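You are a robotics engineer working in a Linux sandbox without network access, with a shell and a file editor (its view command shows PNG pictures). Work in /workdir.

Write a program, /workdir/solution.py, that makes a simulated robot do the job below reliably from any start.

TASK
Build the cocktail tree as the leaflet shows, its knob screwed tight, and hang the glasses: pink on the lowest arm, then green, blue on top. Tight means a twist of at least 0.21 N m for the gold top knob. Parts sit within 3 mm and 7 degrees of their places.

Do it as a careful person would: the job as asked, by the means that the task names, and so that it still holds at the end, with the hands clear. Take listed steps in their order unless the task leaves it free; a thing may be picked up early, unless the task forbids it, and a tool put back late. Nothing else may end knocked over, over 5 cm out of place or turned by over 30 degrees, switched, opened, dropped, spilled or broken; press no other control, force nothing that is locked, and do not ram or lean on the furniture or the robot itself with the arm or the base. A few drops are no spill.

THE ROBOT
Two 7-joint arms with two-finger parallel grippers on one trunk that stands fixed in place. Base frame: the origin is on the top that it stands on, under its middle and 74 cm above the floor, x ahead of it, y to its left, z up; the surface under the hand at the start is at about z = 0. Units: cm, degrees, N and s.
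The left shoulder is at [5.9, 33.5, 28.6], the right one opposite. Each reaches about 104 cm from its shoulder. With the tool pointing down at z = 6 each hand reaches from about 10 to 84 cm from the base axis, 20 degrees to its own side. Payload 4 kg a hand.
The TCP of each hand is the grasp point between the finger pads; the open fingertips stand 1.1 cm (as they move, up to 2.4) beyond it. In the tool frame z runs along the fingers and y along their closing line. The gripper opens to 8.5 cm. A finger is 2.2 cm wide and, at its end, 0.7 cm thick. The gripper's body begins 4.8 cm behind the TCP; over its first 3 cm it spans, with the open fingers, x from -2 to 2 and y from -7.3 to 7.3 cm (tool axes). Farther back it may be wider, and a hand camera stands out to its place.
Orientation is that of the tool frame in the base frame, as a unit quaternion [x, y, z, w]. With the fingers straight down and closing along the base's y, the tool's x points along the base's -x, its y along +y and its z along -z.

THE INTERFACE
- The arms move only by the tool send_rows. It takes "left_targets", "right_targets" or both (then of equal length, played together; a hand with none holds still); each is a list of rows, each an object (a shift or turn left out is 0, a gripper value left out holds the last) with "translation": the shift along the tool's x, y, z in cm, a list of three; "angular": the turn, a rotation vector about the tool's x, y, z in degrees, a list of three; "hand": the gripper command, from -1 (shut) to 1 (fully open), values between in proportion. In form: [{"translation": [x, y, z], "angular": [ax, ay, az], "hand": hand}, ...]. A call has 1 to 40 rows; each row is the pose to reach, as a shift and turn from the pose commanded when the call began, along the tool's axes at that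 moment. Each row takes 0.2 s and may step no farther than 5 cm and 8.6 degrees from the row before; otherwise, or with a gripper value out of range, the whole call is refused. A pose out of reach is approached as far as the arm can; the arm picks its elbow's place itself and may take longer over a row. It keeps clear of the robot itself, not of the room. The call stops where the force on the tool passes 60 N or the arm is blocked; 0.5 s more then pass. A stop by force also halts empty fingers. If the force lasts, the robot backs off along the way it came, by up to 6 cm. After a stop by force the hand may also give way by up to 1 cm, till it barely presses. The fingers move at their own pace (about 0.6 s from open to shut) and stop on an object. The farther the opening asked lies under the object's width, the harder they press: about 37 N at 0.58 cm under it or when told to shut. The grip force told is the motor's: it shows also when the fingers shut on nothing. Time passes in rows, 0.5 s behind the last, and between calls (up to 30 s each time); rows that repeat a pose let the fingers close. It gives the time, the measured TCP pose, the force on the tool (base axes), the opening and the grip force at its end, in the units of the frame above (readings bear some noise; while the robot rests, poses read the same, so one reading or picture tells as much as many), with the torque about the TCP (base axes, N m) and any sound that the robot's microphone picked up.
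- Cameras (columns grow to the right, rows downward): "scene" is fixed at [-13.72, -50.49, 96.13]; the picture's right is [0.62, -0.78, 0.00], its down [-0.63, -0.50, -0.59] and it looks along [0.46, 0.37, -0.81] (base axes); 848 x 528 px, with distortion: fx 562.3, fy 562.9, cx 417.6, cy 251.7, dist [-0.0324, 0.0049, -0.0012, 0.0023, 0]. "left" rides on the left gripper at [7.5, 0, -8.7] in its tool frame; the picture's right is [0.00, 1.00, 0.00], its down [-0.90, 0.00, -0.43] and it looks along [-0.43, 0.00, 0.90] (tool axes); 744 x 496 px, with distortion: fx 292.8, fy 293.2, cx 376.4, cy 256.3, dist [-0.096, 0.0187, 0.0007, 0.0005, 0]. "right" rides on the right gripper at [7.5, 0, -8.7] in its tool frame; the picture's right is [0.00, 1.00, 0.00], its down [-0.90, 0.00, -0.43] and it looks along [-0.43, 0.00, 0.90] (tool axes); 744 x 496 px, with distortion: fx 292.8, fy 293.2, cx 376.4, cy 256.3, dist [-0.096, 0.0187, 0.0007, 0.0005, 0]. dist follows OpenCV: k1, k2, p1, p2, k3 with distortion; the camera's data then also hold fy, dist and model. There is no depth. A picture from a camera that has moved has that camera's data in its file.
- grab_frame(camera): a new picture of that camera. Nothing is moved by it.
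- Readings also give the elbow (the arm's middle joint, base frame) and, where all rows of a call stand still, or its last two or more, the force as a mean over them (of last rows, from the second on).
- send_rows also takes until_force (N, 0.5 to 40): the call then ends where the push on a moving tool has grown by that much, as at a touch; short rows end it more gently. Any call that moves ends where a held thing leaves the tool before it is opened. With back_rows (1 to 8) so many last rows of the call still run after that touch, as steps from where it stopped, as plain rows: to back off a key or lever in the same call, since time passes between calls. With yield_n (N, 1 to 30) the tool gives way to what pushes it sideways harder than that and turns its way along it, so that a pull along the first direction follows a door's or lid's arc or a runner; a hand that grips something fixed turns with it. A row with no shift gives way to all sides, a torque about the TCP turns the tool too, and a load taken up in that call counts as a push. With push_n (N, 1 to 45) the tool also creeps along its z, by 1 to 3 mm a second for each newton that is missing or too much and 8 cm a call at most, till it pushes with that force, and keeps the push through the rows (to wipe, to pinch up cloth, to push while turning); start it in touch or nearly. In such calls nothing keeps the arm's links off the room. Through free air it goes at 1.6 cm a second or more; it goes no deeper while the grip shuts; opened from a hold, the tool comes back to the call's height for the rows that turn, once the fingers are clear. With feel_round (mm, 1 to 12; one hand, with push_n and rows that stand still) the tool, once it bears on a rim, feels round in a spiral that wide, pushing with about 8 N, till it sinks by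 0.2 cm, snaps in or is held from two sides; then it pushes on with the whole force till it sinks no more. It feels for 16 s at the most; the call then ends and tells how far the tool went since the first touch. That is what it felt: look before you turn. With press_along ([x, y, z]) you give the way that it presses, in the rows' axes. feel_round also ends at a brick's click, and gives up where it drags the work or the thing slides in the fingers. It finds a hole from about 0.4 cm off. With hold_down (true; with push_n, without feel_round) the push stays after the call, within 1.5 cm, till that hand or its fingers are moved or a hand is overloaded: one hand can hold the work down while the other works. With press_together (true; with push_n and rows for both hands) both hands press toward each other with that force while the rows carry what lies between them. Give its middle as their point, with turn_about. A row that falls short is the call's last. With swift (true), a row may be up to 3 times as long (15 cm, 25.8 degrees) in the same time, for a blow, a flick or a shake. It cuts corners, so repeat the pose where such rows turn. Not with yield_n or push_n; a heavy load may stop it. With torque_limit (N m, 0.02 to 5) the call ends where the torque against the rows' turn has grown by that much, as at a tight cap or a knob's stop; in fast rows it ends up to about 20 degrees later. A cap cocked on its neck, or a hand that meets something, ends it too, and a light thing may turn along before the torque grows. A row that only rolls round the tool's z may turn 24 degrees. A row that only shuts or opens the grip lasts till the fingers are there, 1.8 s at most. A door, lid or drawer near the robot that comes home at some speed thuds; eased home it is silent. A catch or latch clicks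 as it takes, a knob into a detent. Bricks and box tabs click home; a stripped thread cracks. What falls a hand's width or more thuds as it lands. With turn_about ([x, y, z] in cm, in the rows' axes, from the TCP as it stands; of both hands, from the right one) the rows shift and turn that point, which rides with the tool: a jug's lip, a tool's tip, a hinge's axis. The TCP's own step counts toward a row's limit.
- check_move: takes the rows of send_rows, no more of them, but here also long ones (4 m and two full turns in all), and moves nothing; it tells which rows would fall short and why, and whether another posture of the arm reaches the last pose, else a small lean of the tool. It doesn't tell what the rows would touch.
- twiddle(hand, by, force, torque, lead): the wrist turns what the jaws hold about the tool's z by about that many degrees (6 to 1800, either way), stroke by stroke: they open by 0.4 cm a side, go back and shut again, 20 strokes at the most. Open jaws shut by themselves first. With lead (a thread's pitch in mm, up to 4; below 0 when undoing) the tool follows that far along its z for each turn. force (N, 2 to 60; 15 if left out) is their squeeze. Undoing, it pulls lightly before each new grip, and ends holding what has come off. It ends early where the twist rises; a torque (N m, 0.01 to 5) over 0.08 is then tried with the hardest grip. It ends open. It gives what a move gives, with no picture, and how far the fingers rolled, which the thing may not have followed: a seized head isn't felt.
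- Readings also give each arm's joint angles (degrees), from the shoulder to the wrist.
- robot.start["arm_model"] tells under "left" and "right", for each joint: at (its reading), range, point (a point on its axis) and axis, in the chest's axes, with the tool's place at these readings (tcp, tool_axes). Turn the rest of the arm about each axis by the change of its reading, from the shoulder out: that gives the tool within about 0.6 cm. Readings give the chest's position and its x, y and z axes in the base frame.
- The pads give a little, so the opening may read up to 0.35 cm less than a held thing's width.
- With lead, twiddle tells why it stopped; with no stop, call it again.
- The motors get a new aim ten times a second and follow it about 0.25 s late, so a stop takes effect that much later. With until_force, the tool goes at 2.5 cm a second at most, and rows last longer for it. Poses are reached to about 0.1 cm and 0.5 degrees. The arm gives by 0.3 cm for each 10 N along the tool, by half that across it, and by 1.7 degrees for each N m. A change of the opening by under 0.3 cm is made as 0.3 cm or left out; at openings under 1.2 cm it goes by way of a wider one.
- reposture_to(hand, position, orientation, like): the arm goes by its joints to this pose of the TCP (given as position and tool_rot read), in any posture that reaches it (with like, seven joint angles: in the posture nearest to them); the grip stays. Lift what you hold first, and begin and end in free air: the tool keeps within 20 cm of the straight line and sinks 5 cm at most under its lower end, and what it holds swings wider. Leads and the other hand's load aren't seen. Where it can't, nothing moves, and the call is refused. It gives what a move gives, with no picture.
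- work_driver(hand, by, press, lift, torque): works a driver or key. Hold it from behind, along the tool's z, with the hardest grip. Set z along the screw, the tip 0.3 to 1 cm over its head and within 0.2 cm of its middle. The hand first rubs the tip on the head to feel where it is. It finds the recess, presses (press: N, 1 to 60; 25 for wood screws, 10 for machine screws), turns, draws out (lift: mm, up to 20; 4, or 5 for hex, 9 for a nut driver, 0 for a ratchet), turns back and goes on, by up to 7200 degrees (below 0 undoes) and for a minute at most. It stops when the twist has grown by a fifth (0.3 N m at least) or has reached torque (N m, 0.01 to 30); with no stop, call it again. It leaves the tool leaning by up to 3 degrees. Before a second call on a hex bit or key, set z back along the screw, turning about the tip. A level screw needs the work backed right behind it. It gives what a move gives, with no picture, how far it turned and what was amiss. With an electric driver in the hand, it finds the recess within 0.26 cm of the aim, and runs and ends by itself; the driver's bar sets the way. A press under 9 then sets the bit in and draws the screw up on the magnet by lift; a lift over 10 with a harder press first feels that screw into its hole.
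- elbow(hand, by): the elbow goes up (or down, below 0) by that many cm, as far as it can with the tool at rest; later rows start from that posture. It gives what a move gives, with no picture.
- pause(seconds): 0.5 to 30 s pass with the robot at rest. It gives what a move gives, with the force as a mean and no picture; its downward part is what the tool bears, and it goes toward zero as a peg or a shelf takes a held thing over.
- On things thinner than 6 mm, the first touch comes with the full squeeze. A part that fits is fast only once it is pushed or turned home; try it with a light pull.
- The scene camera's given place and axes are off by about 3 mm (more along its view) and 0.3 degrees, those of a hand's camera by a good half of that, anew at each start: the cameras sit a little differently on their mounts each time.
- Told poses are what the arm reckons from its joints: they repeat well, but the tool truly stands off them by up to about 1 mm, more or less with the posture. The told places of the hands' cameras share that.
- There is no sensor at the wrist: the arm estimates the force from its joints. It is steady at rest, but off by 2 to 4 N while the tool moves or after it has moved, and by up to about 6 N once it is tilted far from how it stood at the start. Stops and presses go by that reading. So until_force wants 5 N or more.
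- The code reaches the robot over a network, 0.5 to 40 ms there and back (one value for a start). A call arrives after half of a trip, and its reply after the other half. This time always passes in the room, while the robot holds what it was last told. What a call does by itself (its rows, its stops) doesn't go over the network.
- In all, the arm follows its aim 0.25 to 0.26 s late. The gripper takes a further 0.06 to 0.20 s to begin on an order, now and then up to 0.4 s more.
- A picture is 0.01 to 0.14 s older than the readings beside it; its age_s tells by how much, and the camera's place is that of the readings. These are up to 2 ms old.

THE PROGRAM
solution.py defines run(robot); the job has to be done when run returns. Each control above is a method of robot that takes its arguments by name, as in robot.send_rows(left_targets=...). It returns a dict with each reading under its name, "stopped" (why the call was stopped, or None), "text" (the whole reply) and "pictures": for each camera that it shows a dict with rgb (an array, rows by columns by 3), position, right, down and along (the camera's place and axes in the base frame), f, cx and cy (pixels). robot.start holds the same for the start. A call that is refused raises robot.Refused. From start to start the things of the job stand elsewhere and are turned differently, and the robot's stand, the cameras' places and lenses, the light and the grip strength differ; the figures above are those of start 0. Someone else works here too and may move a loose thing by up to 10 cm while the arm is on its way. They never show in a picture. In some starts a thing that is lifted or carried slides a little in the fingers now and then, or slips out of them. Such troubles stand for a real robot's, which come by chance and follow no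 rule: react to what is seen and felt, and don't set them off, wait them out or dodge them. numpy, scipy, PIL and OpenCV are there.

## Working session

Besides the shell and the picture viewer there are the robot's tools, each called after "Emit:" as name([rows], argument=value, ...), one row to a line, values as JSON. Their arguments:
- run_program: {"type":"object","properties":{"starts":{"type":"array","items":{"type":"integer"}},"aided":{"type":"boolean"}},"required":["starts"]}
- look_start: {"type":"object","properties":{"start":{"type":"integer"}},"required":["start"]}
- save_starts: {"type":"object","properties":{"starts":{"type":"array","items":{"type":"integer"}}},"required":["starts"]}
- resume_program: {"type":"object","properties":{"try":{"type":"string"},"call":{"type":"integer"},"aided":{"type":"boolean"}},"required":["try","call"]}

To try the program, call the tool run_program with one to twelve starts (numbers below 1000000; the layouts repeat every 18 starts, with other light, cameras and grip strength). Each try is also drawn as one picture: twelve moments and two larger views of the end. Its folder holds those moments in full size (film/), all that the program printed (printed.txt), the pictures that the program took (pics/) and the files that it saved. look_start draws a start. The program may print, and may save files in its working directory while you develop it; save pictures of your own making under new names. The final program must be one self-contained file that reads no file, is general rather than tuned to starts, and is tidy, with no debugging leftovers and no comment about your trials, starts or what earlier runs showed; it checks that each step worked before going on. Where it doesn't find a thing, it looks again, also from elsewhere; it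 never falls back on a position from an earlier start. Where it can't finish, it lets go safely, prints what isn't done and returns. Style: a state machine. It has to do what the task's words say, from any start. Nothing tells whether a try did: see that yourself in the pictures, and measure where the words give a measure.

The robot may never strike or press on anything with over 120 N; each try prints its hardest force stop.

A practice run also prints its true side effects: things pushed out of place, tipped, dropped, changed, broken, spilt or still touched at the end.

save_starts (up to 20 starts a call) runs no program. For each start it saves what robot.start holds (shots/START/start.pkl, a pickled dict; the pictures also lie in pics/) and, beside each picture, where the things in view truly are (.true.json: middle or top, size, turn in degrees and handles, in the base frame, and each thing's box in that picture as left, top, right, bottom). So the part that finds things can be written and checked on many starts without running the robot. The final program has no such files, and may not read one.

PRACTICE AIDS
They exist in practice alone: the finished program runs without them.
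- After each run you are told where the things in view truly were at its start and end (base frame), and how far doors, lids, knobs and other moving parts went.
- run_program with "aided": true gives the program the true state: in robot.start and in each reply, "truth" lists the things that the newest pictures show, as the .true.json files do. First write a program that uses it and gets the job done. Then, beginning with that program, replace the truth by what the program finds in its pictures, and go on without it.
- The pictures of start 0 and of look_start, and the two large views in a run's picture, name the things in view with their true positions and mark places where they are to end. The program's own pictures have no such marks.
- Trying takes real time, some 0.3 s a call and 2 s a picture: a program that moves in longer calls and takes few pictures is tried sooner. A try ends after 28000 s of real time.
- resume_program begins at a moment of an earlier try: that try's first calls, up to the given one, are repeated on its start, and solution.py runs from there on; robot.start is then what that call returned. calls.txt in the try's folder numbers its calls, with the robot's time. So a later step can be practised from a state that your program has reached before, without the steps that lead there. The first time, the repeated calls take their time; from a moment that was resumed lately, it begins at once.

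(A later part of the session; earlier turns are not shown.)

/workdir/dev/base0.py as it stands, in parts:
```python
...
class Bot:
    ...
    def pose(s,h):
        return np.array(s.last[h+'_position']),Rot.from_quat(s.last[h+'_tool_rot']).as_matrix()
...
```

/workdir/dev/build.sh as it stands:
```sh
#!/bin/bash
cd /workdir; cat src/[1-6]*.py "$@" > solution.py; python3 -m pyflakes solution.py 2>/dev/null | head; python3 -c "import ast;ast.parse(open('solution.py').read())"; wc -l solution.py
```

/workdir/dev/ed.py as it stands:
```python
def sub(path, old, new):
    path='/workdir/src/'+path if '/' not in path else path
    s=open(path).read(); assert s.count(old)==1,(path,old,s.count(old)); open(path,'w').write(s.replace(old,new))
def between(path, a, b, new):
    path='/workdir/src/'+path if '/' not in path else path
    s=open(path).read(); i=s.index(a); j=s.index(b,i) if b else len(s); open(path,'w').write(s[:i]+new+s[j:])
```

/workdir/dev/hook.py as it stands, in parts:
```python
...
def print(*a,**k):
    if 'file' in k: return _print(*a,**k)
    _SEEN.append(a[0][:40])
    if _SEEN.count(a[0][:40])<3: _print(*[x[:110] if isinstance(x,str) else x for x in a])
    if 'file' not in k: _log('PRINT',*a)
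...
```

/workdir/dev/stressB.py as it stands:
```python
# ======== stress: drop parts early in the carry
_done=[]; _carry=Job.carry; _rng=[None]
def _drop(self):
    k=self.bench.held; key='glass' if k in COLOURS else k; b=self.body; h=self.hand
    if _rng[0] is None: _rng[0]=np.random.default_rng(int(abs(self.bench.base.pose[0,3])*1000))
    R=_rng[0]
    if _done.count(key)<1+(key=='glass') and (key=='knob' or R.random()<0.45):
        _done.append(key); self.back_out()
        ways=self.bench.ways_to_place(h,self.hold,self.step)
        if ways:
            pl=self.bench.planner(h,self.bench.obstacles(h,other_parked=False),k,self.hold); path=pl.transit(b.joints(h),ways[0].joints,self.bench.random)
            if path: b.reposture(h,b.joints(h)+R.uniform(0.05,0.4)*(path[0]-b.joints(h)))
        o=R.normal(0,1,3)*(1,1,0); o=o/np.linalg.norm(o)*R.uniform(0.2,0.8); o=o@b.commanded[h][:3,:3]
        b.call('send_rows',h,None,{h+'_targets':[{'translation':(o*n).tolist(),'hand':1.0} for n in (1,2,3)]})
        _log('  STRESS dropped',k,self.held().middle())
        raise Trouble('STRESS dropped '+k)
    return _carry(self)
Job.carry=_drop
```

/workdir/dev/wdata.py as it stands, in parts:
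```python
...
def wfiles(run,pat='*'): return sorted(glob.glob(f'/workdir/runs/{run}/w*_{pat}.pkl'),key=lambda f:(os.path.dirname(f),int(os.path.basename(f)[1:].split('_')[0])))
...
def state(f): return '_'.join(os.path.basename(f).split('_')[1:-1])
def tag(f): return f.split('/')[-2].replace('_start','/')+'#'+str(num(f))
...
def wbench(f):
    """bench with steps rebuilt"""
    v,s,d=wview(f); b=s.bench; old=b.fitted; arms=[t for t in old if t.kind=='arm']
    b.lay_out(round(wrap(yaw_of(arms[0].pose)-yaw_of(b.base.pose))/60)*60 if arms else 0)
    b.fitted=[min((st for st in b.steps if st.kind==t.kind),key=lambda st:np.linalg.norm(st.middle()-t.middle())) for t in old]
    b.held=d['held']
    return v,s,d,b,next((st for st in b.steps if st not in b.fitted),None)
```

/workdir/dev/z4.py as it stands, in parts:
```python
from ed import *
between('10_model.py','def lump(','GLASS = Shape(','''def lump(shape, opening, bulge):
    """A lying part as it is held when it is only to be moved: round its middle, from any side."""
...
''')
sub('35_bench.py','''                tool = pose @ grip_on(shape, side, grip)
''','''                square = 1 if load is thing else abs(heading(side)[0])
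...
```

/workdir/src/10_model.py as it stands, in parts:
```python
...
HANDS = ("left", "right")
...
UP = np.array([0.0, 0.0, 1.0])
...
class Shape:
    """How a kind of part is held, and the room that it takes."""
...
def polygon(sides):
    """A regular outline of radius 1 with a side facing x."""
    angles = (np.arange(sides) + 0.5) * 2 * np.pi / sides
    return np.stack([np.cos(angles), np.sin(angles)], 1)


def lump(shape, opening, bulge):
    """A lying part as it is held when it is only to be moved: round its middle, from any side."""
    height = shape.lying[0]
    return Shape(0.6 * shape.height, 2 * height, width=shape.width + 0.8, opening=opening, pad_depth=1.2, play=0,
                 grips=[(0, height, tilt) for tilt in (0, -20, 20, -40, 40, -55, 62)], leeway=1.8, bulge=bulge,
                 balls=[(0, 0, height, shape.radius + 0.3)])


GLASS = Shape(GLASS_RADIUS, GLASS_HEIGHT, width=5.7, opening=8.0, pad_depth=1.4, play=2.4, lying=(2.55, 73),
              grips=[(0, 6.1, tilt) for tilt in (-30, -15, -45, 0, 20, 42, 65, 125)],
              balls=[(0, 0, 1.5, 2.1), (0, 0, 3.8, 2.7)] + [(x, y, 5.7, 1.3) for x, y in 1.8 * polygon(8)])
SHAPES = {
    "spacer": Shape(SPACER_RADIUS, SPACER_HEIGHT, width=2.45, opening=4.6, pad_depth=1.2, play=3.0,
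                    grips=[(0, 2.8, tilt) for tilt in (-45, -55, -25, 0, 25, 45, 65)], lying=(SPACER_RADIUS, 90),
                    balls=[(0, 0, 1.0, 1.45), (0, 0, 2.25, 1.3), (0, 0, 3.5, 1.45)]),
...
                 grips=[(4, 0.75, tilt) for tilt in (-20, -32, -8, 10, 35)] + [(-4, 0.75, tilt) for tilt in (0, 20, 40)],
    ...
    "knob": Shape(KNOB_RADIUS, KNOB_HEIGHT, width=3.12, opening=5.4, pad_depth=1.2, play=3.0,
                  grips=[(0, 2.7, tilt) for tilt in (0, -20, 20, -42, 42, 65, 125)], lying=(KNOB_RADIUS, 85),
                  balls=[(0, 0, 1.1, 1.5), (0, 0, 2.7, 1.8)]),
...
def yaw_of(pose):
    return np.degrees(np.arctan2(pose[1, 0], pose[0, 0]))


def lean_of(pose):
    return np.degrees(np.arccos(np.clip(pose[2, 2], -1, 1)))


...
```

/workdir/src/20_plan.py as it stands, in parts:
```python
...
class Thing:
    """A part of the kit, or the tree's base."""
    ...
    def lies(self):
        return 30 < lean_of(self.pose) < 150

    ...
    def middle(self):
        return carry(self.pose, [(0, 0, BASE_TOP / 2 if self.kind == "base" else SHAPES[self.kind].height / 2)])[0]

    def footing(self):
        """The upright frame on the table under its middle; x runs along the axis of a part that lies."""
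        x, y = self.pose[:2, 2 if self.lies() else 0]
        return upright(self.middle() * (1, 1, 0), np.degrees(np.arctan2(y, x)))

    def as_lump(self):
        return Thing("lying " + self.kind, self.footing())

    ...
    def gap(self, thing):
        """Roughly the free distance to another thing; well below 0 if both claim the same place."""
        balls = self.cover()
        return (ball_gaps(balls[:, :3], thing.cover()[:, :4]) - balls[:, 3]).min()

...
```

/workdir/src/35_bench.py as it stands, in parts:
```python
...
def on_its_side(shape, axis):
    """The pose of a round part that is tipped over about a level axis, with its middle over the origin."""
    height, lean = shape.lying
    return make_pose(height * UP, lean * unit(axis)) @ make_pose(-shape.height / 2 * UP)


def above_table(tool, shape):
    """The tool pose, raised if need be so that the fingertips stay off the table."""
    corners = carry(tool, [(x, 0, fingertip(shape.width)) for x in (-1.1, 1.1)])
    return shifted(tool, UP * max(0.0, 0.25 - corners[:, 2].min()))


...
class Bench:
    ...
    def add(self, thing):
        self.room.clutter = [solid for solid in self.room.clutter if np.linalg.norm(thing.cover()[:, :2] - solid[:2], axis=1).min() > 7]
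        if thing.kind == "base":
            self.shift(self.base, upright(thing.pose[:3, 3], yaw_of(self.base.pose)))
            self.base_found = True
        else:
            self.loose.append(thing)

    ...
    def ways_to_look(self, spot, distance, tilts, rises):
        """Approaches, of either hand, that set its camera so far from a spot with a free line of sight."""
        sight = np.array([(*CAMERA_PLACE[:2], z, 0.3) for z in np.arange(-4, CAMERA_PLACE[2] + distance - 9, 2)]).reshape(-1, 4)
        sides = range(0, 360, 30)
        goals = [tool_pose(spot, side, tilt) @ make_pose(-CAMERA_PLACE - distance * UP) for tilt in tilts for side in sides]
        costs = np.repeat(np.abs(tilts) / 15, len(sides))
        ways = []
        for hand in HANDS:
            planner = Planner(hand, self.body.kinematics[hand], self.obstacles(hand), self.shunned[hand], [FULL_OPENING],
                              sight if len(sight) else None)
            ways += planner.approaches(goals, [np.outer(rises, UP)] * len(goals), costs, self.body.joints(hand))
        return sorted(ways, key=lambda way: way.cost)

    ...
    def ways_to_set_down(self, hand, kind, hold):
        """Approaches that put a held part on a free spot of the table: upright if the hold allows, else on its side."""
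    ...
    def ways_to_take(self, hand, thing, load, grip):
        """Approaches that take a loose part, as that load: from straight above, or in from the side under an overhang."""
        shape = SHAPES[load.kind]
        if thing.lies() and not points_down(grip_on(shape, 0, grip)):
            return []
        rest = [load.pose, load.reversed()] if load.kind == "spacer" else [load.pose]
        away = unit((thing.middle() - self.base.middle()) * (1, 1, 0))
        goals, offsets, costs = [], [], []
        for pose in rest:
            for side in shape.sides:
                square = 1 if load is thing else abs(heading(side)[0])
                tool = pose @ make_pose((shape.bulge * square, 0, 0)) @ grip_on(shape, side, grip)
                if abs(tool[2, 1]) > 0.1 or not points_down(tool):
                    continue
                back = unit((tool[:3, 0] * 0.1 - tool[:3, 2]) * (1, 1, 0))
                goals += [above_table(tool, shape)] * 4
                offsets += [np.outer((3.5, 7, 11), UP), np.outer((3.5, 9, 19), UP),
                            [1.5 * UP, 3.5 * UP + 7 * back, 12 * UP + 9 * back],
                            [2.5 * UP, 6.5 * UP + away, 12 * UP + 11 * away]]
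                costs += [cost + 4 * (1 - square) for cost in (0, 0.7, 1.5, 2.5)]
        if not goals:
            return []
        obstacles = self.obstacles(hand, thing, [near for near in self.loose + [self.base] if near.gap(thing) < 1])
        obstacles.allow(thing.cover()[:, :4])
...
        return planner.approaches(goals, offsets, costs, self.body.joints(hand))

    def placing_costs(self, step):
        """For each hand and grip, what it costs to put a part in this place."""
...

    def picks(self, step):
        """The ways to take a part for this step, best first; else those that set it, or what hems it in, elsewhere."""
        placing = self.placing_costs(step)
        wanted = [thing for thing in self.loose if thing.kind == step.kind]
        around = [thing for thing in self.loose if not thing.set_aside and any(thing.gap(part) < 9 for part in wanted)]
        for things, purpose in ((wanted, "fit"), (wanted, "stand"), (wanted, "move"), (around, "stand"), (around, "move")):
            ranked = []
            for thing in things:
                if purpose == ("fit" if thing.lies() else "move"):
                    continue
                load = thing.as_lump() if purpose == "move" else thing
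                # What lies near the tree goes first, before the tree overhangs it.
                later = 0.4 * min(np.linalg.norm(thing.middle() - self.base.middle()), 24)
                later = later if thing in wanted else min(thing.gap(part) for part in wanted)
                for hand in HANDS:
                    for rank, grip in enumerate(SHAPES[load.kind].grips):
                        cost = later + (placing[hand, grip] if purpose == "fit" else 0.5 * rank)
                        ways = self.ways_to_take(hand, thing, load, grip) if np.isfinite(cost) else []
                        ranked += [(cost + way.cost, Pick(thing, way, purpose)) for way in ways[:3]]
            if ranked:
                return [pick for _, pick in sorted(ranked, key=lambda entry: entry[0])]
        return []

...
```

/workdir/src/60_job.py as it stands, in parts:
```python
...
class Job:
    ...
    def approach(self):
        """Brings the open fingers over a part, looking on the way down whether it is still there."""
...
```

View /tmp/m.png

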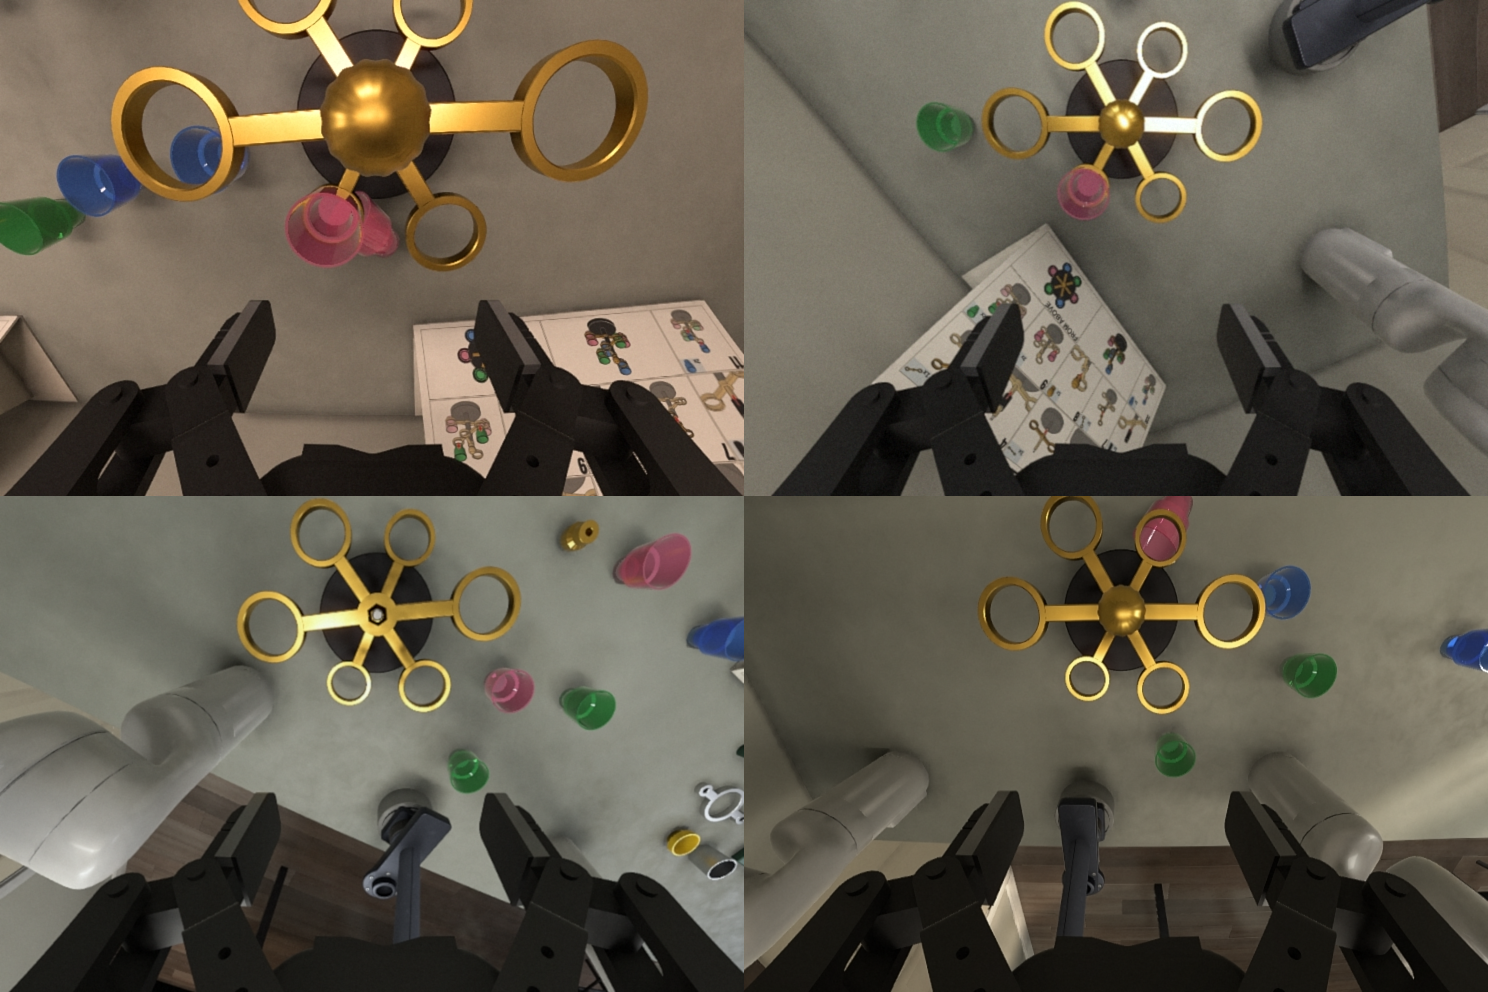

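```bash
cd /workdir/dev && cat > z5.py <<'E'
from ed import *
sub('10_model.py','''for tilt in (-30, -15, -45, 0, 20, 42, 65, 125)],''','''for tilt in (-30, -15, -45, 0, 20, 42, 65)] + [(0, 4.4, -120)],''')
sub('10_model.py','(0, -20, 20, -42, 42, 65, 125)','(0, -20, 20, -42, 42, 65, -125)')
sub('10_model.py','''(0, -20, 20, -40, 40, -55, 62)], leeway=1.8, bulge=bulge,
                 balls=[(0, 0, height, shape.radius + 0.3)])''','''(0, -20, 20, -40, 40, -55, 58, 71)], leeway=1.8, bulge=bulge,
                 balls=[(x, y, height, 0.55 * shape.radius) for x, y in 0.55 * shape.radius * polygon(8)])''')
between('35_bench.py','                goals += [above_table(tool, shape)] * 4','        if not goals:','''                paths = {0: np.outer((3.5, 7, 11), UP), 0.7: np.outer((3.5, 9, 19), UP),        # by their cost
                         1.5: [1.5 * UP, 3.5 * UP + 7 * back, 12 * UP + 9 * back],
                         2.5: [2.5 * UP, 6.5 * UP + away, 12 * UP + 11 * away],
                         3.5: [0.6 * UP + 4 * back, 1.5 * UP + 9 * back, 12 * UP + 12 * back]}
                goals += [above_table(tool, shape)] * len(paths)
                offsets += paths.values()
                costs += [cost + 4 * (1 - square) for cost in paths]
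''')
between('35_bench.py','    def picks(self, step):','                for hand in HANDS:\n                    for rank, grip in enumerate(SHAPES[load','''    def picks(self, step):
        """The ways to take the next part, best first.

        What has fallen over is set up first. If no part for this step can go straight to the tree,
        it is stood elsewhere, or else what hems it in.
        """
        placing = self.placing_costs(step)
        fallen = [thing for thing in self.loose if lean_of(thing.pose) > 30]
        standing = [thing for thing in self.loose if thing not in fallen]
        wanted = [thing for thing in standing if thing.kind == step.kind]
        hemmed = [step] + [thing for thing in self.loose if thing.kind == step.kind]
        around = [thing for thing in standing if not thing.set_aside and any(thing.gap(part) < 9 for part in hemmed)]
        for things, purpose in ((fallen, "stand"), (filter(Thing.lies, fallen), "move"), (wanted, "fit"),
                                ([thing for thing in around if thing in wanted], "stand"), (around, "stand"), (wanted, "stand")):
            ranked = []
            for thing in things:
                load = thing.as_lump() if purpose == "move" else thing
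                # What lies near the tree goes first, before the tree overhangs it.
                later = 0.4 * min(np.linalg.norm(thing.middle() - self.base.middle()), 24)
                later = later if thing in hemmed else min(thing.gap(part) for part in hemmed)
''')
E
python3 z5.py && cat > z3.py <<'E'
from wdata import *
import time
np.set_printoptions(precision=2,suppress=True,linewidth=200)
for run in ['030_start%d'%s for s in (3,12,15,2,5,9)]+['031_start%d'%s for s in (3,15,2,9)]:
    f=[f for f in wfiles(run) if state(f)=='choose'][-1]
    v,sc,d,b,step=wbench(f)
    for t in b.loose:
        if t.lies(): t.pose=t.footing()@on_its_side(SHAPES[t.kind],(0,1,0))
    t0=time.time(); P=b.picks(step)
    print(tag(f),step.kind,'base',b.base.pose[:2,3],[(t.kind,t.middle(),round(lean_of(t.pose)),round(yaw_of(t.footing()))) for t in b.loose if lean_of(t.pose)>30],f'{time.time()-t0:.1f}s',len(P))
    for p in P[:1]:
        g=p.approach.waypoints[-1]; print('   ',p.purpose,p.thing.kind,p.approach.hand,g[:3,3],'z',g[:3,2],'camz %.2f'%g[2,0],'skew',round(np.degrees(np.arcsin(abs(g[:3,1]@p.thing.footing()[:3,0])))),f'{p.approach.cost:.1f}',p.approach.waypoints[0][:3,3]-g[:3,3])
        b.loose.remove(p.thing); hold=np.linalg.inv(g)@p.load().pose
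        W=b.ways_to_set_down(p.approach.hand,p.load().kind,hold)
        if W: g=W[0].waypoints[-1]; print('      down',g[:3,3],'z',g[:3,2],'camz %.2f'%g[2,0],'lean',round(lean_of(g@hold)),f'{W[0].cost:.1f}')
        else: print('      NO SET DOWN')
E
python3 z3.py
```

```text
030/3#430 knob base [24.5  -7.78] [('knob', array([41.35, 43.66,  1.58]), 85, 97)] 1.4s 27
    move knob left [41.35 43.66  2.71] z [-0. -0. -1.] camz 0.00 skew 15 2.8 [ 0.  0. 11.]
      down [40.   16.33  2.71] z [ 0. -0. -1.] camz -0.00 lean 0 6.2
030/12#776 pink base [36.56 23.82] [('pink', array([30.29, 37.55,  2.55]), 73, -20)] 1.5s 18
    move pink left [30.69 37.76  3.02] z [ 0.11 -0.63 -0.77] camz -0.64 skew 60 5.6 [ 0.  0. 19.]
      down [24.57  5.15  3.02] z [ 0.    0.64 -0.77] camz -0.64 lean 0 7.0
030/15#682 knob base [26.41 -1.86] [('knob', array([63.21, -6.55,  1.58]), 85, 99)] 0.9s 12
    move knob right [62.5  -6.66  2.74] z [ 0.64  0.1  -0.77] camz 0.64 skew 90 8.6 [-8.9  -1.34 12.  ]
      down [ 49.   -10.84   2.74] z [ 0.    0.64 -0.77] camz 0.64 lean 0 7.0
030/2#533 pink base [25.64 20.95] [('pink', array([38.48,  7.68,  2.55]), 73, 49), ('pink', array([36.2 , 11.48,  2.55]), 73, 68)] 1.0s 0
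030/5#414 knob base [29.54 31.92] [('knob', array([40.75, 26.01,  1.58]), 85, -101)] 1.1s 24
    move knob left [40.97 25.7   2.81] z [-0.19  0.28 -0.94] camz -0.34 skew 45 5.3 [ 5.03 -7.46 12.  ]
      down [ 37.1  -14.22   2.81] z [-0.09  0.33 -0.94] camz -0.34 lean 0 6.3
030/9#1256 pink base [31.41 -6.22] [('pink', array([40.  , 17.27,  2.55]), 73, -120)] 0.7s 6
    stand pink left [38.62 14.87  3.97] z [ 0.07  0.12 -0.99] camz -0.14 skew 0 2.7 [ 0.  0. 19.]
      down [34.28 14.74  6.36] z [-0.45 -0.78 -0.42] camz 0.91 lean 0 7.0
031/3#683 pink base [24.7  -7.73] [('pink', array([35.41, -8.71,  2.55]), 73, -134)] 1.0s 6
    move pink right [35.01 -9.28  3.12] z [-0.33 -0.1  -0.94] camz 0.34 skew 30 9.7 [11.51  3.4  12.  ]
      down [33.31 13.26  3.12] z [-0.3   0.17 -0.94] camz 0.34 lean 0 6.8
031/15#728 pink base [26.58 -1.93] [('pink', array([ 40.31, -41.79,   3.3 ]), 180, 0)] 0.8s 6
    stand pink left [ 40.44 -41.28   2.5 ] z [-0.22 -0.84 -0.5 ] camz 0.87 skew 75 1.8 [ 0.  0. 11.]
      down [33.84 22.26  3.29] z [-0.19 -0.71 -0.68] camz -0.73 lean 73 6.6
031/2#579 knob base [25.73 21.02] [('knob', array([47.12,  4.08,  2.15]), 180, 0)] 0.6s 6
    stand knob left [46.87  5.03  2.53] z [ 0.21 -0.79 -0.57] camz 0.82 skew 75 2.4 [ 0.  0. 11.]
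      down [43.33  3.94  2.53] z [-0.45 -0.45 -0.77] camz -0.64 lean 85 6.1
031/9#1189 pink base [31.4  -6.18] [('pink', array([ 41.68, -11.57,   2.55]), 73, 151)] 0.7s 15
    move pink right [ 40.99 -11.18   3.12] z [-0.3   0.17 -0.94] camz -0.34 skew 0 4.3 [ 7.84 -4.41 12.  ]
      down [52.   -5.92  3.12] z [ 0.    0.34 -0.94] camz -0.34 lean 0 6.5
```

```bash
cd /workdir && dev/build.sh dev/hook.py dev/stressB.py
```

```text
2093 solution.py
```

Emit:
run_program(starts=[3,15,2,9,7,10], aided=true)

```text
start 3: the program ran to its end; ended at 1304 s after 859 calls; force stops 0; side effects: ct pink0 was dropped, not set down; ct knob was dropped, not set down; ct arm0 was dropped, not set down; ct pink1 was dropped, not set down; picture: runs/032_start3/film.png
truly, at the start (base frame, cm): tree base middle [24.7, -7.7, 10.3], turned 94.0 degrees; gold tree arm middle [19.9, 13.6, 0.6], turned -108.0 degrees; pink tasting glass middle [39.1, -21.6, 3.3], turned -117.0 degrees; pink tasting glass middle [52.2, -20.3, 3.3], turned 179.0 degrees; short black spacer middle [53.7, -28.6, 2.3], turned -67.0 degrees; gold tree arm middle [32.9, 16.2, 0.6], turned -86.0 degrees; green tasting glass middle [10.8, -43.0, 3.3], turned -137.0 degrees; green tasting glass middle [33.5, -45.2, 3.3], turned -32.0 degrees; short black spacer middle [44.5, -6.2, 2.3], turned -105.0 degrees; gold tree arm middle [41.8, 17.8, 0.6], turned -91.0 degrees; blue tasting glass middle [29.4, -35.0, 3.3], turned -140.0 degrees; blue tasting glass middle [27.5, -22.8, 3.3], turned -29.0 degrees; gold top knob middle [41.5, -36.5, 2.2], turned 80.0 degrees; leaflet middle [57.7, 18.8, 13.3], turned -86.0 degrees
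truly, at the end (base frame, cm): tree base middle [24.7, -7.7, 10.3], turned 94.0 degrees; short black spacer middle [24.7, -7.8, 10.3], turned -127.0 degrees; gold tree arm middle [24.7, -7.7, 7.5], turned 154.0 degrees; pink tasting glass middle [32.5, -11.4, 8.6], turned -71.0 degrees; pink tasting glass middle [17.0, -3.9, 8.6], turned 4.0 degrees; short black spacer middle [24.6, -7.7, 16.0], turned -19.0 degrees; gold tree arm middle [24.7, -7.7, 13.2], turned 34.0 degrees; green tasting glass middle [17.6, -12.5, 14.3], turned 93.0 degrees; green tasting glass middle [31.8, -3.1, 14.3], turned -12.0 degrees; short black spacer middle [24.7, -7.8, 4.6], turned 53.0 degrees; gold tree arm middle [24.7, -7.7, 18.9], turned 93.0 degrees; blue tasting glass middle [25.1, -16.3, 20.0], turned -136.0 degrees; blue tasting glass middle [24.2, 0.6, 20.0], turned -55.0 degrees; gold top knob middle [24.7, -7.7, 21.6], turned -87.0 degrees
Setback: STRESS dropped spacer.
Setback: STRESS dropped arm.
Setback: STRESS dropped knob.
Setback: the left hand was stopped: stopped in row 1 (left hand): the held thing left the tool; the commanded 
Setback: STRESS dropped pink.
Setback: STRESS dropped pink.
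The tree is built, its knob is tight and the glasses hang.

start 15: the program ran to its end; ended at 1394 s after 775 calls; force stops 0; side effects: none; picture: runs/032_start15/film.png
truly, at the start (base frame, cm): tree base middle [26.5, -2.0, 10.3], turned -90.0 degrees; short black spacer middle [22.0, -50.5, 2.3], turned -134.0 degrees; gold tree arm middle [7.5, 16.5, 0.6], turned 53.0 degrees; pink tasting glass middle [39.5, -4.4, 3.3], turned 155.0 degrees; pink tasting glass middle [37.8, -22.8, 3.3], turned 107.0 degrees; short black spacer middle [12.9, -8.2, 2.3], turned 117.0 degrees; gold tree arm middle [22.9, 18.8, 0.6], turned -79.0 degrees; green tasting glass middle [7.3, -21.3, 3.3], turned 140.0 degrees; green tasting glass middle [29.3, -36.1, 3.3], turned -100.0 degrees; short black spacer middle [56.8, -24.0, 2.3], turned 109.0 degrees; gold tree arm middle [34.8, 27.1, 0.6], turned -80.0 degrees; blue tasting glass middle [19.4, -33.6, 3.3], turned -116.0 degrees; blue tasting glass middle [17.4, -15.9, 3.3], turned -152.0 degrees; gold top knob middle [42.1, -35.6, 2.2], turned 163.0 degrees; leaflet middle [53.5, 25.9, 13.3], turned -90.0 degrees
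truly, at the end (base frame, cm): tree base middle [26.5, -2.0, 10.3], turned -90.0 degrees; short black spacer middle [26.5, -2.0, 14.9], turned 165.0 degrees; gold tree arm middle [26.5, -2.0, 12.0], turned 90.0 degrees; pink tasting glass middle [39.5, -4.4, 3.3], turned 155.0 degrees; pink tasting glass middle [37.8, -22.8, 3.3], turned 107.0 degrees; short black spacer middle [23.3, -1.0, 3.6], turned 164.0 degrees; gold tree arm middle [26.5, -2.0, 5.0], turned -150.0 degrees; green tasting glass middle [7.3, -21.3, 3.3], turned 140.0 degrees; green tasting glass middle [29.3, -36.1, 3.3], turned -100.0 degrees; short black spacer middle [26.5, -2.0, 9.1], turned 166.0 degrees; gold tree arm middle [26.5, -2.0, 6.2], turned -150.0 degrees; blue tasting glass middle [19.4, -33.6, 3.3], turned -116.0 degrees; blue tasting glass middle [17.4, -15.9, 3.3], turned -152.0 degrees; gold top knob middle [42.1, -35.6, 2.2], turned 163.0 degrees
truly, parts that move: door lever turns from 0 (shut) to 40 (open) degrees: -0 at the start, -0 to -0 on the way, -0 at the end; door turns from 0 (shut) to 100 (open) degrees: 0 at the start, 0 to 0 on the way, 0 at the end
Setback: STRESS dropped spacer.
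The spacer has dropped into its place.
Setback: STRESS dropped arm.
Setback: the arm does not sit in its place.
Setback: no arm is in sight and within reach.
Setback: no arm is in sight and within reach.
Not done: 1 x arm to fit, 1 x knob to fit, 2 x pink glass to fit, 2 x green glass to fit, 2 x blue glass to fit, the kno

start 2: the program ran to its end; ended at 1351 s after 865 calls; force stops 0; side effects: ct arm1 was dropped, not set down; ct pink1 was dropped, not set down; ct knob was dropped, not set down; picture: runs/032_start2/film.png
truly, at the start (base frame, cm): tree base middle [25.8, 20.9, 10.3], turned 66.0 degrees; short black spacer middle [46.1, 15.3, 2.3], turned 1.0 degrees; gold tree arm middle [7.6, 53.6, 0.6], turned 166.0 degrees; pink tasting glass middle [27.0, 0.8, 3.3], turned 141.0 degrees; pink tasting glass middle [36.2, 3.3, 3.3], turned -4.0 degrees; short black spacer middle [32.4, -14.8, 2.3], turned -157.0 degrees; gold tree arm middle [30.0, 46.7, 0.6], turned -73.0 degrees; green tasting glass middle [13.8, -2.0, 3.3], turned -11.0 degrees; green tasting glass middle [45.1, 8.5, 3.3], turned 151.0 degrees; short black spacer middle [19.8, -12.7, 2.3], turned 174.0 degrees; gold tree arm middle [42.6, 49.7, 0.6], turned -94.0 degrees; blue tasting glass middle [49.6, -22.4, 3.3], turned 160.0 degrees; blue tasting glass middle [51.4, 23.0, 3.3], turned 69.0 degrees; gold top knob middle [42.6, -5.1, 2.2], turned -115.0 degrees; leaflet middle [58.4, 54.2, 13.3], turned -91.0 degrees
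truly, at the end (base frame, cm): tree base middle [25.8, 20.9, 10.3], turned 66.0 degrees; short black spacer middle [25.7, 20.9, 16.0], turned 6.0 degrees; gold tree arm middle [25.7, 20.9, 7.5], turned 6.0 degrees; pink tasting glass middle [34.3, 21.7, 8.6], turned -108.0 degrees; pink tasting glass middle [17.4, 20.0, 8.6], turned 110.0 degrees; short black spacer middle [25.7, 20.9, 4.6], turned -136.0 degrees; gold tree arm middle [25.8, 20.9, 13.2], turned 65.0 degrees; green tasting glass middle [29.5, 28.7, 14.3], turned 172.0 degrees; green tasting glass middle [22.3, 13.3, 14.3], turned -25.0 degrees; short black spacer middle [25.8, 20.9, 10.3], turned 19.0 degrees; gold tree arm middle [25.8, 20.9, 18.9], turned 125.0 degrees; blue tasting glass middle [30.7, 14.0, 20.0], turned -120.0 degrees; blue tasting glass middle [20.9, 27.8, 20.0], turned 104.0 degrees; gold top knob middle [25.8, 20.9, 21.6], turned -76.0 degrees
Setback: STRESS dropped arm.
Setback: STRESS dropped spacer.
Setback: STRESS dropped knob.
A part is no longer where it was.
Setback: STRESS dropped pink.
Setback: no pink glass is in sight and within reach.
Setback: the right hand was stopped: stopped in row 1 (right hand): the held thing left the tool; the commande
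Setback: STRESS dropped pink.
The tree is built, its knob is tight and the glasses hang.

start 9: the program ran to its end; ended at 1134 s after 742 calls; force stops 0; side effects: none; picture: runs/032_start9/film.png
truly, at the start (base frame, cm): tree base middle [31.4, -6.1, 10.3], turned 91.0 degrees; short black spacer middle [34.2, -33.8, 2.3], turned 158.0 degrees; gold tree arm middle [11.1, 6.5, 0.6], turned -88.0 degrees; pink tasting glass middle [50.8, -19.2, 3.3], turned 79.0 degrees; pink tasting glass middle [56.9, -35.9, 3.3], turned 100.0 degrees; short black spacer middle [19.6, -41.0, 2.3], turned -80.0 degrees; gold tree arm middle [32.8, 16.8, 0.6], turned -85.0 degrees; green tasting glass middle [24.5, -31.5, 3.3], turned -18.0 degrees; green tasting glass middle [12.3, -13.9, 3.3], turned -152.0 degrees; short black spacer middle [45.6, -51.1, 2.3], turned 4.0 degrees; gold tree arm middle [42.2, 22.0, 0.6], turned -84.0 degrees; blue tasting glass middle [28.8, -57.3, 3.3], turned -30.0 degrees; blue tasting glass middle [34.1, -25.5, 3.3], turned -39.0 degrees; gold top knob middle [26.1, -42.6, 2.2], turned -36.0 degrees; leaflet middle [58.1, 25.3, 13.3], turned -89.0 degrees; leaflet middle [58.9, -83.0, 13.3], turned -90.0 degrees
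truly, at the end (base frame, cm): tree base middle [31.4, -6.1, 10.3], turned 91.0 degrees; short black spacer middle [31.3, -6.2, 10.3], turned 178.0 degrees; gold tree arm middle [31.4, -6.1, 18.9], turned -89.0 degrees; pink tasting glass middle [38.8, -10.3, 8.6], turned -25.0 degrees; pink tasting glass middle [23.9, -1.9, 8.6], turned 12.0 degrees; short black spacer middle [31.4, -6.2, 16.0], turned -94.0 degrees; gold tree arm middle [31.4, -6.1, 7.5], turned -29.0 degrees; green tasting glass middle [38.6, -1.8, 14.3], turned -32.0 degrees; green tasting glass middle [24.1, -10.3, 14.3], turned 136.0 degrees; short black spacer middle [31.5, -6.1, 4.6], turned 50.0 degrees; gold tree arm middle [31.4, -6.1, 13.2], turned 31.0 degrees; blue tasting glass middle [31.6, -14.7, 20.0], turned -43.0 degrees; blue tasting glass middle [31.3, 2.3, 20.0], turned -82.0 degrees; gold top knob middle [31.4, -6.1, 21.6], turned 13.0 degrees
A part is no longer where it was.
Setback: STRESS dropped spacer.
Setback: STRESS dropped knob.
Setback: STRESS dropped green.
Setback: STRESS dropped green.
The tree is built, its knob is tight and the glasses hang.

start 7: the program ran to its end; ended at 1086 s after 603 calls; force stops 0; side effects: none; picture: runs/032_start7/film.png
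truly, at the start (base frame, cm): tree base middle [20.0, 23.7, 10.3], turned -6.0 degrees; short black spacer middle [15.7, -5.9, 2.3], turned -70.0 degrees; gold tree arm middle [17.6, 50.8, 0.6], turned -118.0 degrees; pink tasting glass middle [36.5, -0.6, 3.3], turned -88.0 degrees; pink tasting glass middle [55.7, 19.9, 3.3], turned 154.0 degrees; short black spacer middle [50.2, 8.0, 2.3], turned 132.0 degrees; gold tree arm middle [30.4, 50.3, 0.6], turned -87.0 degrees; green tasting glass middle [41.4, 12.2, 3.3], turned 92.0 degrees; green tasting glass middle [10.9, -20.1, 3.3], turned -108.0 degrees; short black spacer middle [63.5, -4.0, 2.3], turned -156.0 degrees; gold tree arm middle [43.1, 47.0, 0.6], turned -88.0 degrees; blue tasting glass middle [13.8, 5.7, 3.3], turned -99.0 degrees; blue tasting glass middle [39.3, -12.2, 3.3], turned 94.0 degrees; gold top knob middle [26.7, -6.1, 2.2], turned -26.0 degrees; leaflet middle [58.0, 52.6, 13.3], turned -90.0 degrees
truly, at the end (base frame, cm): tree base middle [20.0, 23.7, 10.3], turned -6.0 degrees; short black spacer middle [19.9, 23.6, 4.7], turned -122.0 degrees; gold tree arm middle [20.0, 23.6, 18.9], turned 175.0 degrees; pink tasting glass middle [36.5, -0.6, 3.3], turned -88.0 degrees; pink tasting glass middle [55.7, 19.9, 3.3], turned 154.0 degrees; short black spacer middle [20.0, 23.7, 10.4], turned 145.0 degrees; gold tree arm middle [20.0, 23.7, 13.2], turned 115.0 degrees; green tasting glass middle [41.4, 12.2, 3.3], turned 92.0 degrees; green tasting glass middle [10.9, -20.1, 3.3], turned -108.0 degrees; short black spacer middle [19.9, 23.6, 16.1], turned -72.0 degrees; gold tree arm middle [20.0, 23.7, 7.5], turned -125.0 degrees; blue tasting glass middle [13.8, 5.7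, 3.3], turned -99.0 degrees; blue tasting glass middle [39.3, -12.2, 3.3], turned 94.0 degrees; gold top knob middle [5.6, 38.9, 1.6], turned -94.0 degrees
truly, parts that move: door lever turns from 0 (shut) to 40 (open) degrees: -0 at the start, -0 to -0 on the way, -0 at the end
Setback: STRESS dropped arm.
Setback: STRESS dropped knob.
Setback: no knob is in sight and within reach.
Setback: no knob is in sight and within reach.
A part is no longer where it was.
Not done: 1 x knob to fit, 2 x pink glass to fit, 2 x green glass to fit, 2 x blue glass to fit, the knob to tighten

start 10: the program ran to its end; ended at 1131 s after 693 calls; force stops 0; side effects: ct pink0 was dropped, not set down; ct arm0 was dropped, not set down; ct knob was dropped, not set down; ct green0 was dropped, not set down; picture: runs/032_start10/film.png
truly, at the start (base frame, cm): tree base middle [17.5, -16.8, 10.3], turned -12.0 degrees; short black spacer middle [41.8, -39.4, 2.3], turned -69.0 degrees; gold tree arm middle [18.2, 6.9, 0.6], turned -123.0 degrees; pink tasting glass middle [19.8, -31.6, 3.3], turned -153.0 degrees; pink tasting glass middle [33.2, -38.7, 3.3], turned -112.0 degrees; short black spacer middle [12.9, -42.8, 2.3], turned -44.0 degrees; gold tree arm middle [32.6, 7.3, 0.6], turned -81.0 degrees; green tasting glass middle [39.4, -69.0, 3.3], turned 136.0 degrees; green tasting glass middle [20.2, -65.0, 3.3], turned -156.0 degrees; short black spacer middle [35.6, -26.5, 2.3], turned -128.0 degrees; gold tree arm middle [43.0, 6.2, 0.6], turned 84.0 degrees; blue tasting glass middle [51.1, -53.6, 3.3], turned -109.0 degrees; blue tasting glass middle [41.5, -12.3, 3.3], turned -160.0 degrees; gold top knob middle [43.7, -33.0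, 2.2], turned -22.0 degrees; leaflet middle [58.4, 12.5, 13.3], turned -91.0 degrees
truly, at the end (base frame, cm): tree base middle [17.5, -16.8, 10.3], turned -12.0 degrees; short black spacer middle [17.5, -16.8, 16.0], turned -155.0 degrees; gold tree arm middle [17.6, -16.8, 7.5], turned 169.0 degrees; pink tasting glass middle [25.9, -18.4, 8.6], turned -176.0 degrees; pink tasting glass middle [9.1, -15.1, 8.6], turned 18.0 degrees; short black spacer middle [17.6, -16.8, 10.3], turned -11.0 degrees; gold tree arm middle [17.5, -16.7, 13.2], turned -132.0 degrees; green tasting glass middle [23.2, -10.5, 14.3], turned -112.0 degrees; green tasting glass middle [11.9, -23.1, 14.3], turned -169.0 degrees; short black spacer middle [17.6, -16.8, 4.6], turned 119.0 degrees; gold tree arm middle [17.6, -16.8, 18.9], turned 108.0 degrees; blue tasting glass middle [20.3, -24.7, 20.0], turned -120.0 degrees; blue tasting glass middle [14.8, -8.7, 20.0], turned 9.0 degrees; gold top knob middle [17.5, -16.8, 21.6], turned -81.0 degrees
Setback: STRESS dropped arm.
Setback: STRESS dropped knob.
The knob is no longer under the hand.
Setback: STRESS dropped pink.
Setback: STRESS dropped green.
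The tree is built, its knob is tight and the glasses hang.
```

```bash
cd /workdir && dev/build.sh && sed -n 36,86p src/10_model.py && sed -n '/def ways_to_take/,/def choose_layout/p' src/35_bench.py && awk 'length>135{print FILENAME": "FNR": "length}' solution.py; grep -n "open(\|pickle\|truth\|STRESS\|_log" solution.py; python3 -m pyflakes --version
```

```text
2012 solution.py
def name_of(kind):
    return kind + " glass" if kind.endswith(COLOURS) else kind


@dataclass(frozen=True)
class Shape:
    """How a kind of part is held, and the room that it takes."""
    radius: float
    height: float
    width: float        # between the pads
    opening: float      # of the fingers, before and after the hold
    pad_depth: float    # from the fingertips back to the grip point
    play: float         # how far over its seat the hand may stop: the part may have slid down in the fingers
    grips: list         # (x, z, tilt), best first: the grip point in the part's frame, and the tool's tilt
    balls: list         # (x, y, z, radius) that cover the part
    lying: tuple = ()   # when it lies on its side: the height of its middle, and the lean of its axis
    sides: tuple = tuple(range(0, 360, 15))     # the yaws from which it can be gripped
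    leeway: float = 0.6                         # by how much the opening of a good hold may miss the width
    bulge: float = 0.0                          # how far from its middle a lying part is best gripped across


def polygon(sides):
    """A regular outline of radius 1 with a side facing x."""
    angles = (np.arange(sides) + 0.5) * 2 * np.pi / sides
    return np.stack([np.cos(angles), np.sin(angles)], 1)


def lump(shape, opening, bulge):
    """A lying part as it is held when it is only to be moved: round its middle, from any side."""
    height = shape.lying[0]
    return Shape(0.6 * shape.height, 2 * height, width=shape.width + 0.8, opening=opening, pad_depth=1.2, play=0,
                 grips=[(0, height, tilt) for tilt in (0, -20, 20, -40, 40, -55, 58, 71)], leeway=1.8, bulge=bulge,
                 balls=[(x, y, height, 0.55 * shape.radius) for x, y in 0.55 * shape.radius * polygon(8)])


GLASS = Shape(GLASS_RADIUS, GLASS_HEIGHT, width=5.7, opening=8.0, pad_depth=1.4, play=2.4, lying=(2.55, 73),
              grips=[(0, 6.1, tilt) for tilt in (-30, -15, -45, 0, 20, 42, 65)] + [(0, 4.4, -120)],
              balls=[(0, 0, 1.5, 2.1), (0, 0, 3.8, 2.7)] + [(x, y, 5.7, 1.3) for x, y in 1.8 * polygon(8)])
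SHAPES = {
    "spacer": Shape(SPACER_RADIUS, SPACER_HEIGHT, width=2.45, opening=4.6, pad_depth=1.2, play=3.0,
                    grips=[(0, 2.8, tilt) for tilt in (-45, -55, -25, 0, 25, 45, 65)], lying=(SPACER_RADIUS, 90),
                    balls=[(0, 0, 1.0, 1.45), (0, 0, 2.25, 1.3), (0, 0, 3.5, 1.45)]),
    "arm": Shape(RING_DISTANCE + RING_RADIUS, ARM_HEIGHT, width=1.2, opening=3.4, pad_depth=0.3, play=0.4, sides=(0, 180),
                 grips=[(4, 0.75, tilt) for tilt in (-20, -32, -8, 10, 35)] + [(-4, 0.75, tilt) for tilt in (0, 20, 40)],
                 balls=[(x, 0, 0.6, 0.9) for x in np.arange(-6, 6.1, 1.5)]
                 + [(end * RING_DISTANCE + x, y, 0.6, 0.8) for end in (-1, 1) for x, y in 2.2 * polygon(10)]),
    "knob": Shape(KNOB_RADIUS, KNOB_HEIGHT, width=3.12, opening=5.4, pad_depth=1.2, play=3.0,
                  grips=[(0, 2.7, tilt) for tilt in (0, -20, 20, -42, 42, 65, -125)], lying=(KNOB_RADIUS, 85),
                  balls=[(0, 0, 1.1, 1.5), (0, 0, 2.7, 1.8)]),
    **dict.fromkeys(COLOURS, GLASS),
}
    def ways_to_take(self, hand, thing, load, grip):
        """Approaches that take a loose part, as that load: from straight above, or in from the side under an overhang."""
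        shape = SHAPES[load.kind]
        if thing.lies() and not points_down(grip_on(shape, 0, grip)):
            return []
        rest = [load.pose, load.reversed()] if load.kind == "spacer" else [load.pose]
        away = unit((thing.middle() - self.base.middle()) * (1, 1, 0))
        goals, offsets, costs = [], [], []
        for pose in rest:
            for side in shape.sides:
                square = 1 if load is thing else abs(heading(side)[0])
                tool = pose @ make_pose((shape.bulge * square, 0, 0)) @ grip_on(shape, side, grip)
                if abs(tool[2, 1]) > 0.1 or not points_down(tool):
                    continue
                back = unit((tool[:3, 0] * 0.1 - tool[:3, 2]) * (1, 1, 0))
                paths = {0: np.outer((3.5, 7, 11), UP), 0.7: np.outer((3.5, 9, 19), UP),        # by their cost
                         1.5: [1.5 * UP, 3.5 * UP + 7 * back, 12 * UP + 9 * back],
                         2.5: [2.5 * UP, 6.5 * UP + away, 12 * UP + 11 * away],
                         3.5: [0.6 * UP + 4 * back, 1.5 * UP + 9 * back, 12 * UP + 12 * back]}
                goals += [above_table(tool, shape)] * len(paths)
                offsets += paths.values()
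                costs += [cost + 4 * (1 - square) for cost in paths]
        if not goals:
            return []
        obstacles = self.obstacles(hand, thing, [near for near in self.loose + [self.base] if near.gap(thing) < 1])
        obstacles.allow(thing.cover()[:, :4])
        planner = self.planner(hand, obstacles, load.kind, np.linalg.inv(grip_on(shape, 0, grip)))
        return planner.approaches(goals, offsets, costs, self.body.joints(hand))

    def placing_costs(self, step):
        """For each hand and grip, what it costs to put a part in this place."""
        shape, costs = SHAPES[step.kind], {}
        for hand in HANDS:
            for rank, grip in enumerate(shape.grips):
                ways = self.ways_to_place(hand, np.linalg.inv(above_table(grip_on(shape, 0, grip), shape)), step)
                costs[hand, grip] = 0.5 * rank + (ways[0].cost if ways else np.inf)
        return costs

    def picks(self, step):
        """The ways to take the next part, best first.

        What has fallen over is set up first. If no part for this step can go straight to the tree,
        it is stood elsewhere, or else what hems it in.
        """
        placing = self.placing_costs(step)
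        fallen = [thing for thing in self.loose if lean_of(thing.pose) > 30]
        standing = [thing for thing in self.loose if thing not in fallen]
        wanted = [thing for thing in standing if thing.kind == step.kind]
        hemmed = [step] + [thing for thing in self.loose if thing.kind == step.kind]
        around = [thing for thing in standing if not thing.set_aside and any(thing.gap(part) < 9 for part in hemmed)]
        for things, purpose in ((fallen, "stand"), (filter(Thing.lies, fallen), "move"), (wanted, "fit"),
                                ([thing for thing in around if thing in wanted], "stand"), (around, "stand"), (wanted, "stand")):
            ranked = []
            for thing in things:
                load = thing.as_lump() if purpose == "move" else thing
                # What lies near the tree goes first, before the tree overhangs it.
                later = 0.4 * min(np.linalg.norm(thing.middle() - self.base.middle()), 24)
                later = later if thing in hemmed else min(thing.gap(part) for part in hemmed)
                for hand in HANDS:
                    for rank, grip in enumerate(SHAPES[load.kind].grips):
                        cost = later + (placing[hand, grip] if purpose == "fit" else 0.5 * rank)
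                        ways = self.ways_to_take(hand, thing, load, grip) if np.isfinite(cost) else []
                        ranked += [(cost + way.cost, Pick(thing, way, purpose)) for way in ways[:3]]
            if ranked:
                return [pick for _, pick in sorted(ranked, key=lambda entry: entry[0])]
        return []

    def choose_layout(self):
solution.py: 884: 136
python3.13: No module named pyflakes
```

```bash
cd /workdir/dev && cat > z6.py <<'E'
from ed import *
between('35_bench.py','                paths = {0:','        if not goals:','''                for cost, path in ((0, np.outer((3.5, 7, 11), UP)),
                                   (0.7, np.outer((3.5, 9, 19), UP)),
                                   (1.5, [1.5 * UP, 3.5 * UP + 7 * back, 12 * UP + 9 * back]),
                                   (2.5, [2.5 * UP, 6.5 * UP + away, 12 * UP + 11 * away]),
                                   (3.5, [0.6 * UP + 4 * back, 1.5 * UP + 9 * back, 12 * UP + 12 * back])):
                    goals.append(above_table(tool, shape))
                    offsets.append(path)
                    costs.append(cost + 4 * (1 - square))
''')
sub('10_model.py','''GLASS = Shape(''','''# The grips with a tilt beyond -90 are for a part that stands on its head.
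GLASS = Shape(''')
E
python3 z6.py && cd .. && dev/build.sh && sed -n 880,886p solution.py && python3 - <<'E'
import ast,re,collections
src=open('/workdir/solution.py').read(); tree=ast.parse(src)
words=collections.Counter(re.findall(r'[A-Za-z_]\w*',src))
defs=set()
for n in ast.walk(tree):
    if isinstance(n,(ast.FunctionDef,ast.ClassDef)): defs.add(n.name)
    elif isinstance(n,ast.Name) and isinstance(n.ctx,ast.Store): defs.add(n.id)
    elif isinstance(n,ast.Attribute) and isinstance(n.ctx,ast.Store): defs.add(n.attr)
    elif isinstance(n,ast.alias): defs.add(n.asname or n.name)
print('once:',[d for d in defs if words[d]<2])
for f in ast.walk(tree):
    if isinstance(f,ast.FunctionDef):
        st={n.id for n in ast.walk(f) if isinstance(n,ast.Name) and isinstance(n.ctx,ast.Store)}|{a.arg for a in f.args.args}
        ld={n.id for n in ast.walk(f) if isinstance(n,ast.Name) and isinstance(n.ctx,ast.Load)}
        u=st-ld-{'_','self'}
        if u: print(f.name,u)
E
grep -n "#" solution.py | cut -c1-170 | grep -v "\-\-\-\-" | awk -F'#' '{print $2}' | head -80
```

```text
2014 solution.py
        if kind == "base":
            return int(not self.base_found)
        return KIT[kind] - sum(thing.kind == kind for thing in self.fitted + self.loose)

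    def add(self, thing):
        self.room.clutter = [solid for solid in self.room.clutter if np.linalg.norm(thing.cover()[:, :2] - solid[:2], axis=1).min() > 7]
        if thing.kind == "base":
once: ['wrap']
peaks {'pose'}
base_is_there {'pose'}
 of its face: back for each cm up
 mm, and N m with a margin over the 0.21 asked
 a held part is lowered by feel from so high over what it could meet
 in the tool frame
 between the pads
 of the fingers, before and after the hold
 from the fingertips back to the grip point
 how far over its seat the hand may stop: the part may have slid down in the fingers
 (x, z, tilt), best first: the grip point in the part's frame, and the tool's tilt
 (x, y, z, radius) that cover the part
 when it lies on its side: the height of its middle, and the lean of its axis
 the yaws from which it can be gripped
 by how much the opening of a good hold may miss the width
 how far from its middle a lying part is best gripped across
 The grips with a tilt beyond -90 are for a part that stands on its head.
 (from, to, share of the way, radius) between shoulder 0, elbow 1, wrist 2 and TCP 3
 pixels
 what carries it on the tree: the base, or an arm
 whether the robot has put it where it is on the table
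 solids over what is no part of the kit
 of the goal among those offered
 tool poses; the last is the goal
 at the first waypoint
 N
 to "fit" it to the tree, to "stand" it on a free spot, or to "move" it there as it lies
 the leaflet's parts in their order, each where it is to end
 those of them that are there
 the kind of part that is in a hand
 tool poses at which a hand had trouble
 a second go differs
 What lies near the tree goes first, before the tree overhangs it.
 in the plane log(R / G), log(G / B)
 pixels
 pixels
 the channels that follow the tints
 The two leaflets stand in a row along the back wall.
 cm, seen whole
 missing things as they may lie
 the spots that a search has had a close look at
 where a part was when it left the fingers
 how many views of the last search saw each cell
 black stands out little from its own shadow
 before it is screwed down
 in states without progress
 x, and how far outward from where the hand starts
 the hand at work
 its tool poses from free air down to the work
 the place on the tree that is being filled
 the held part's pose in the tool frame
 pictures taken since anything last moved
 it is alike at both ends
 Until it is turned it enters by a few mm only, so the stud's top is felt first, beside the bore.
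 it may roll, or after a setback not stand as plannedgrep: warning: stray \ before -
grep: warning: stray \ before -
grep: warning: stray \ before -
```

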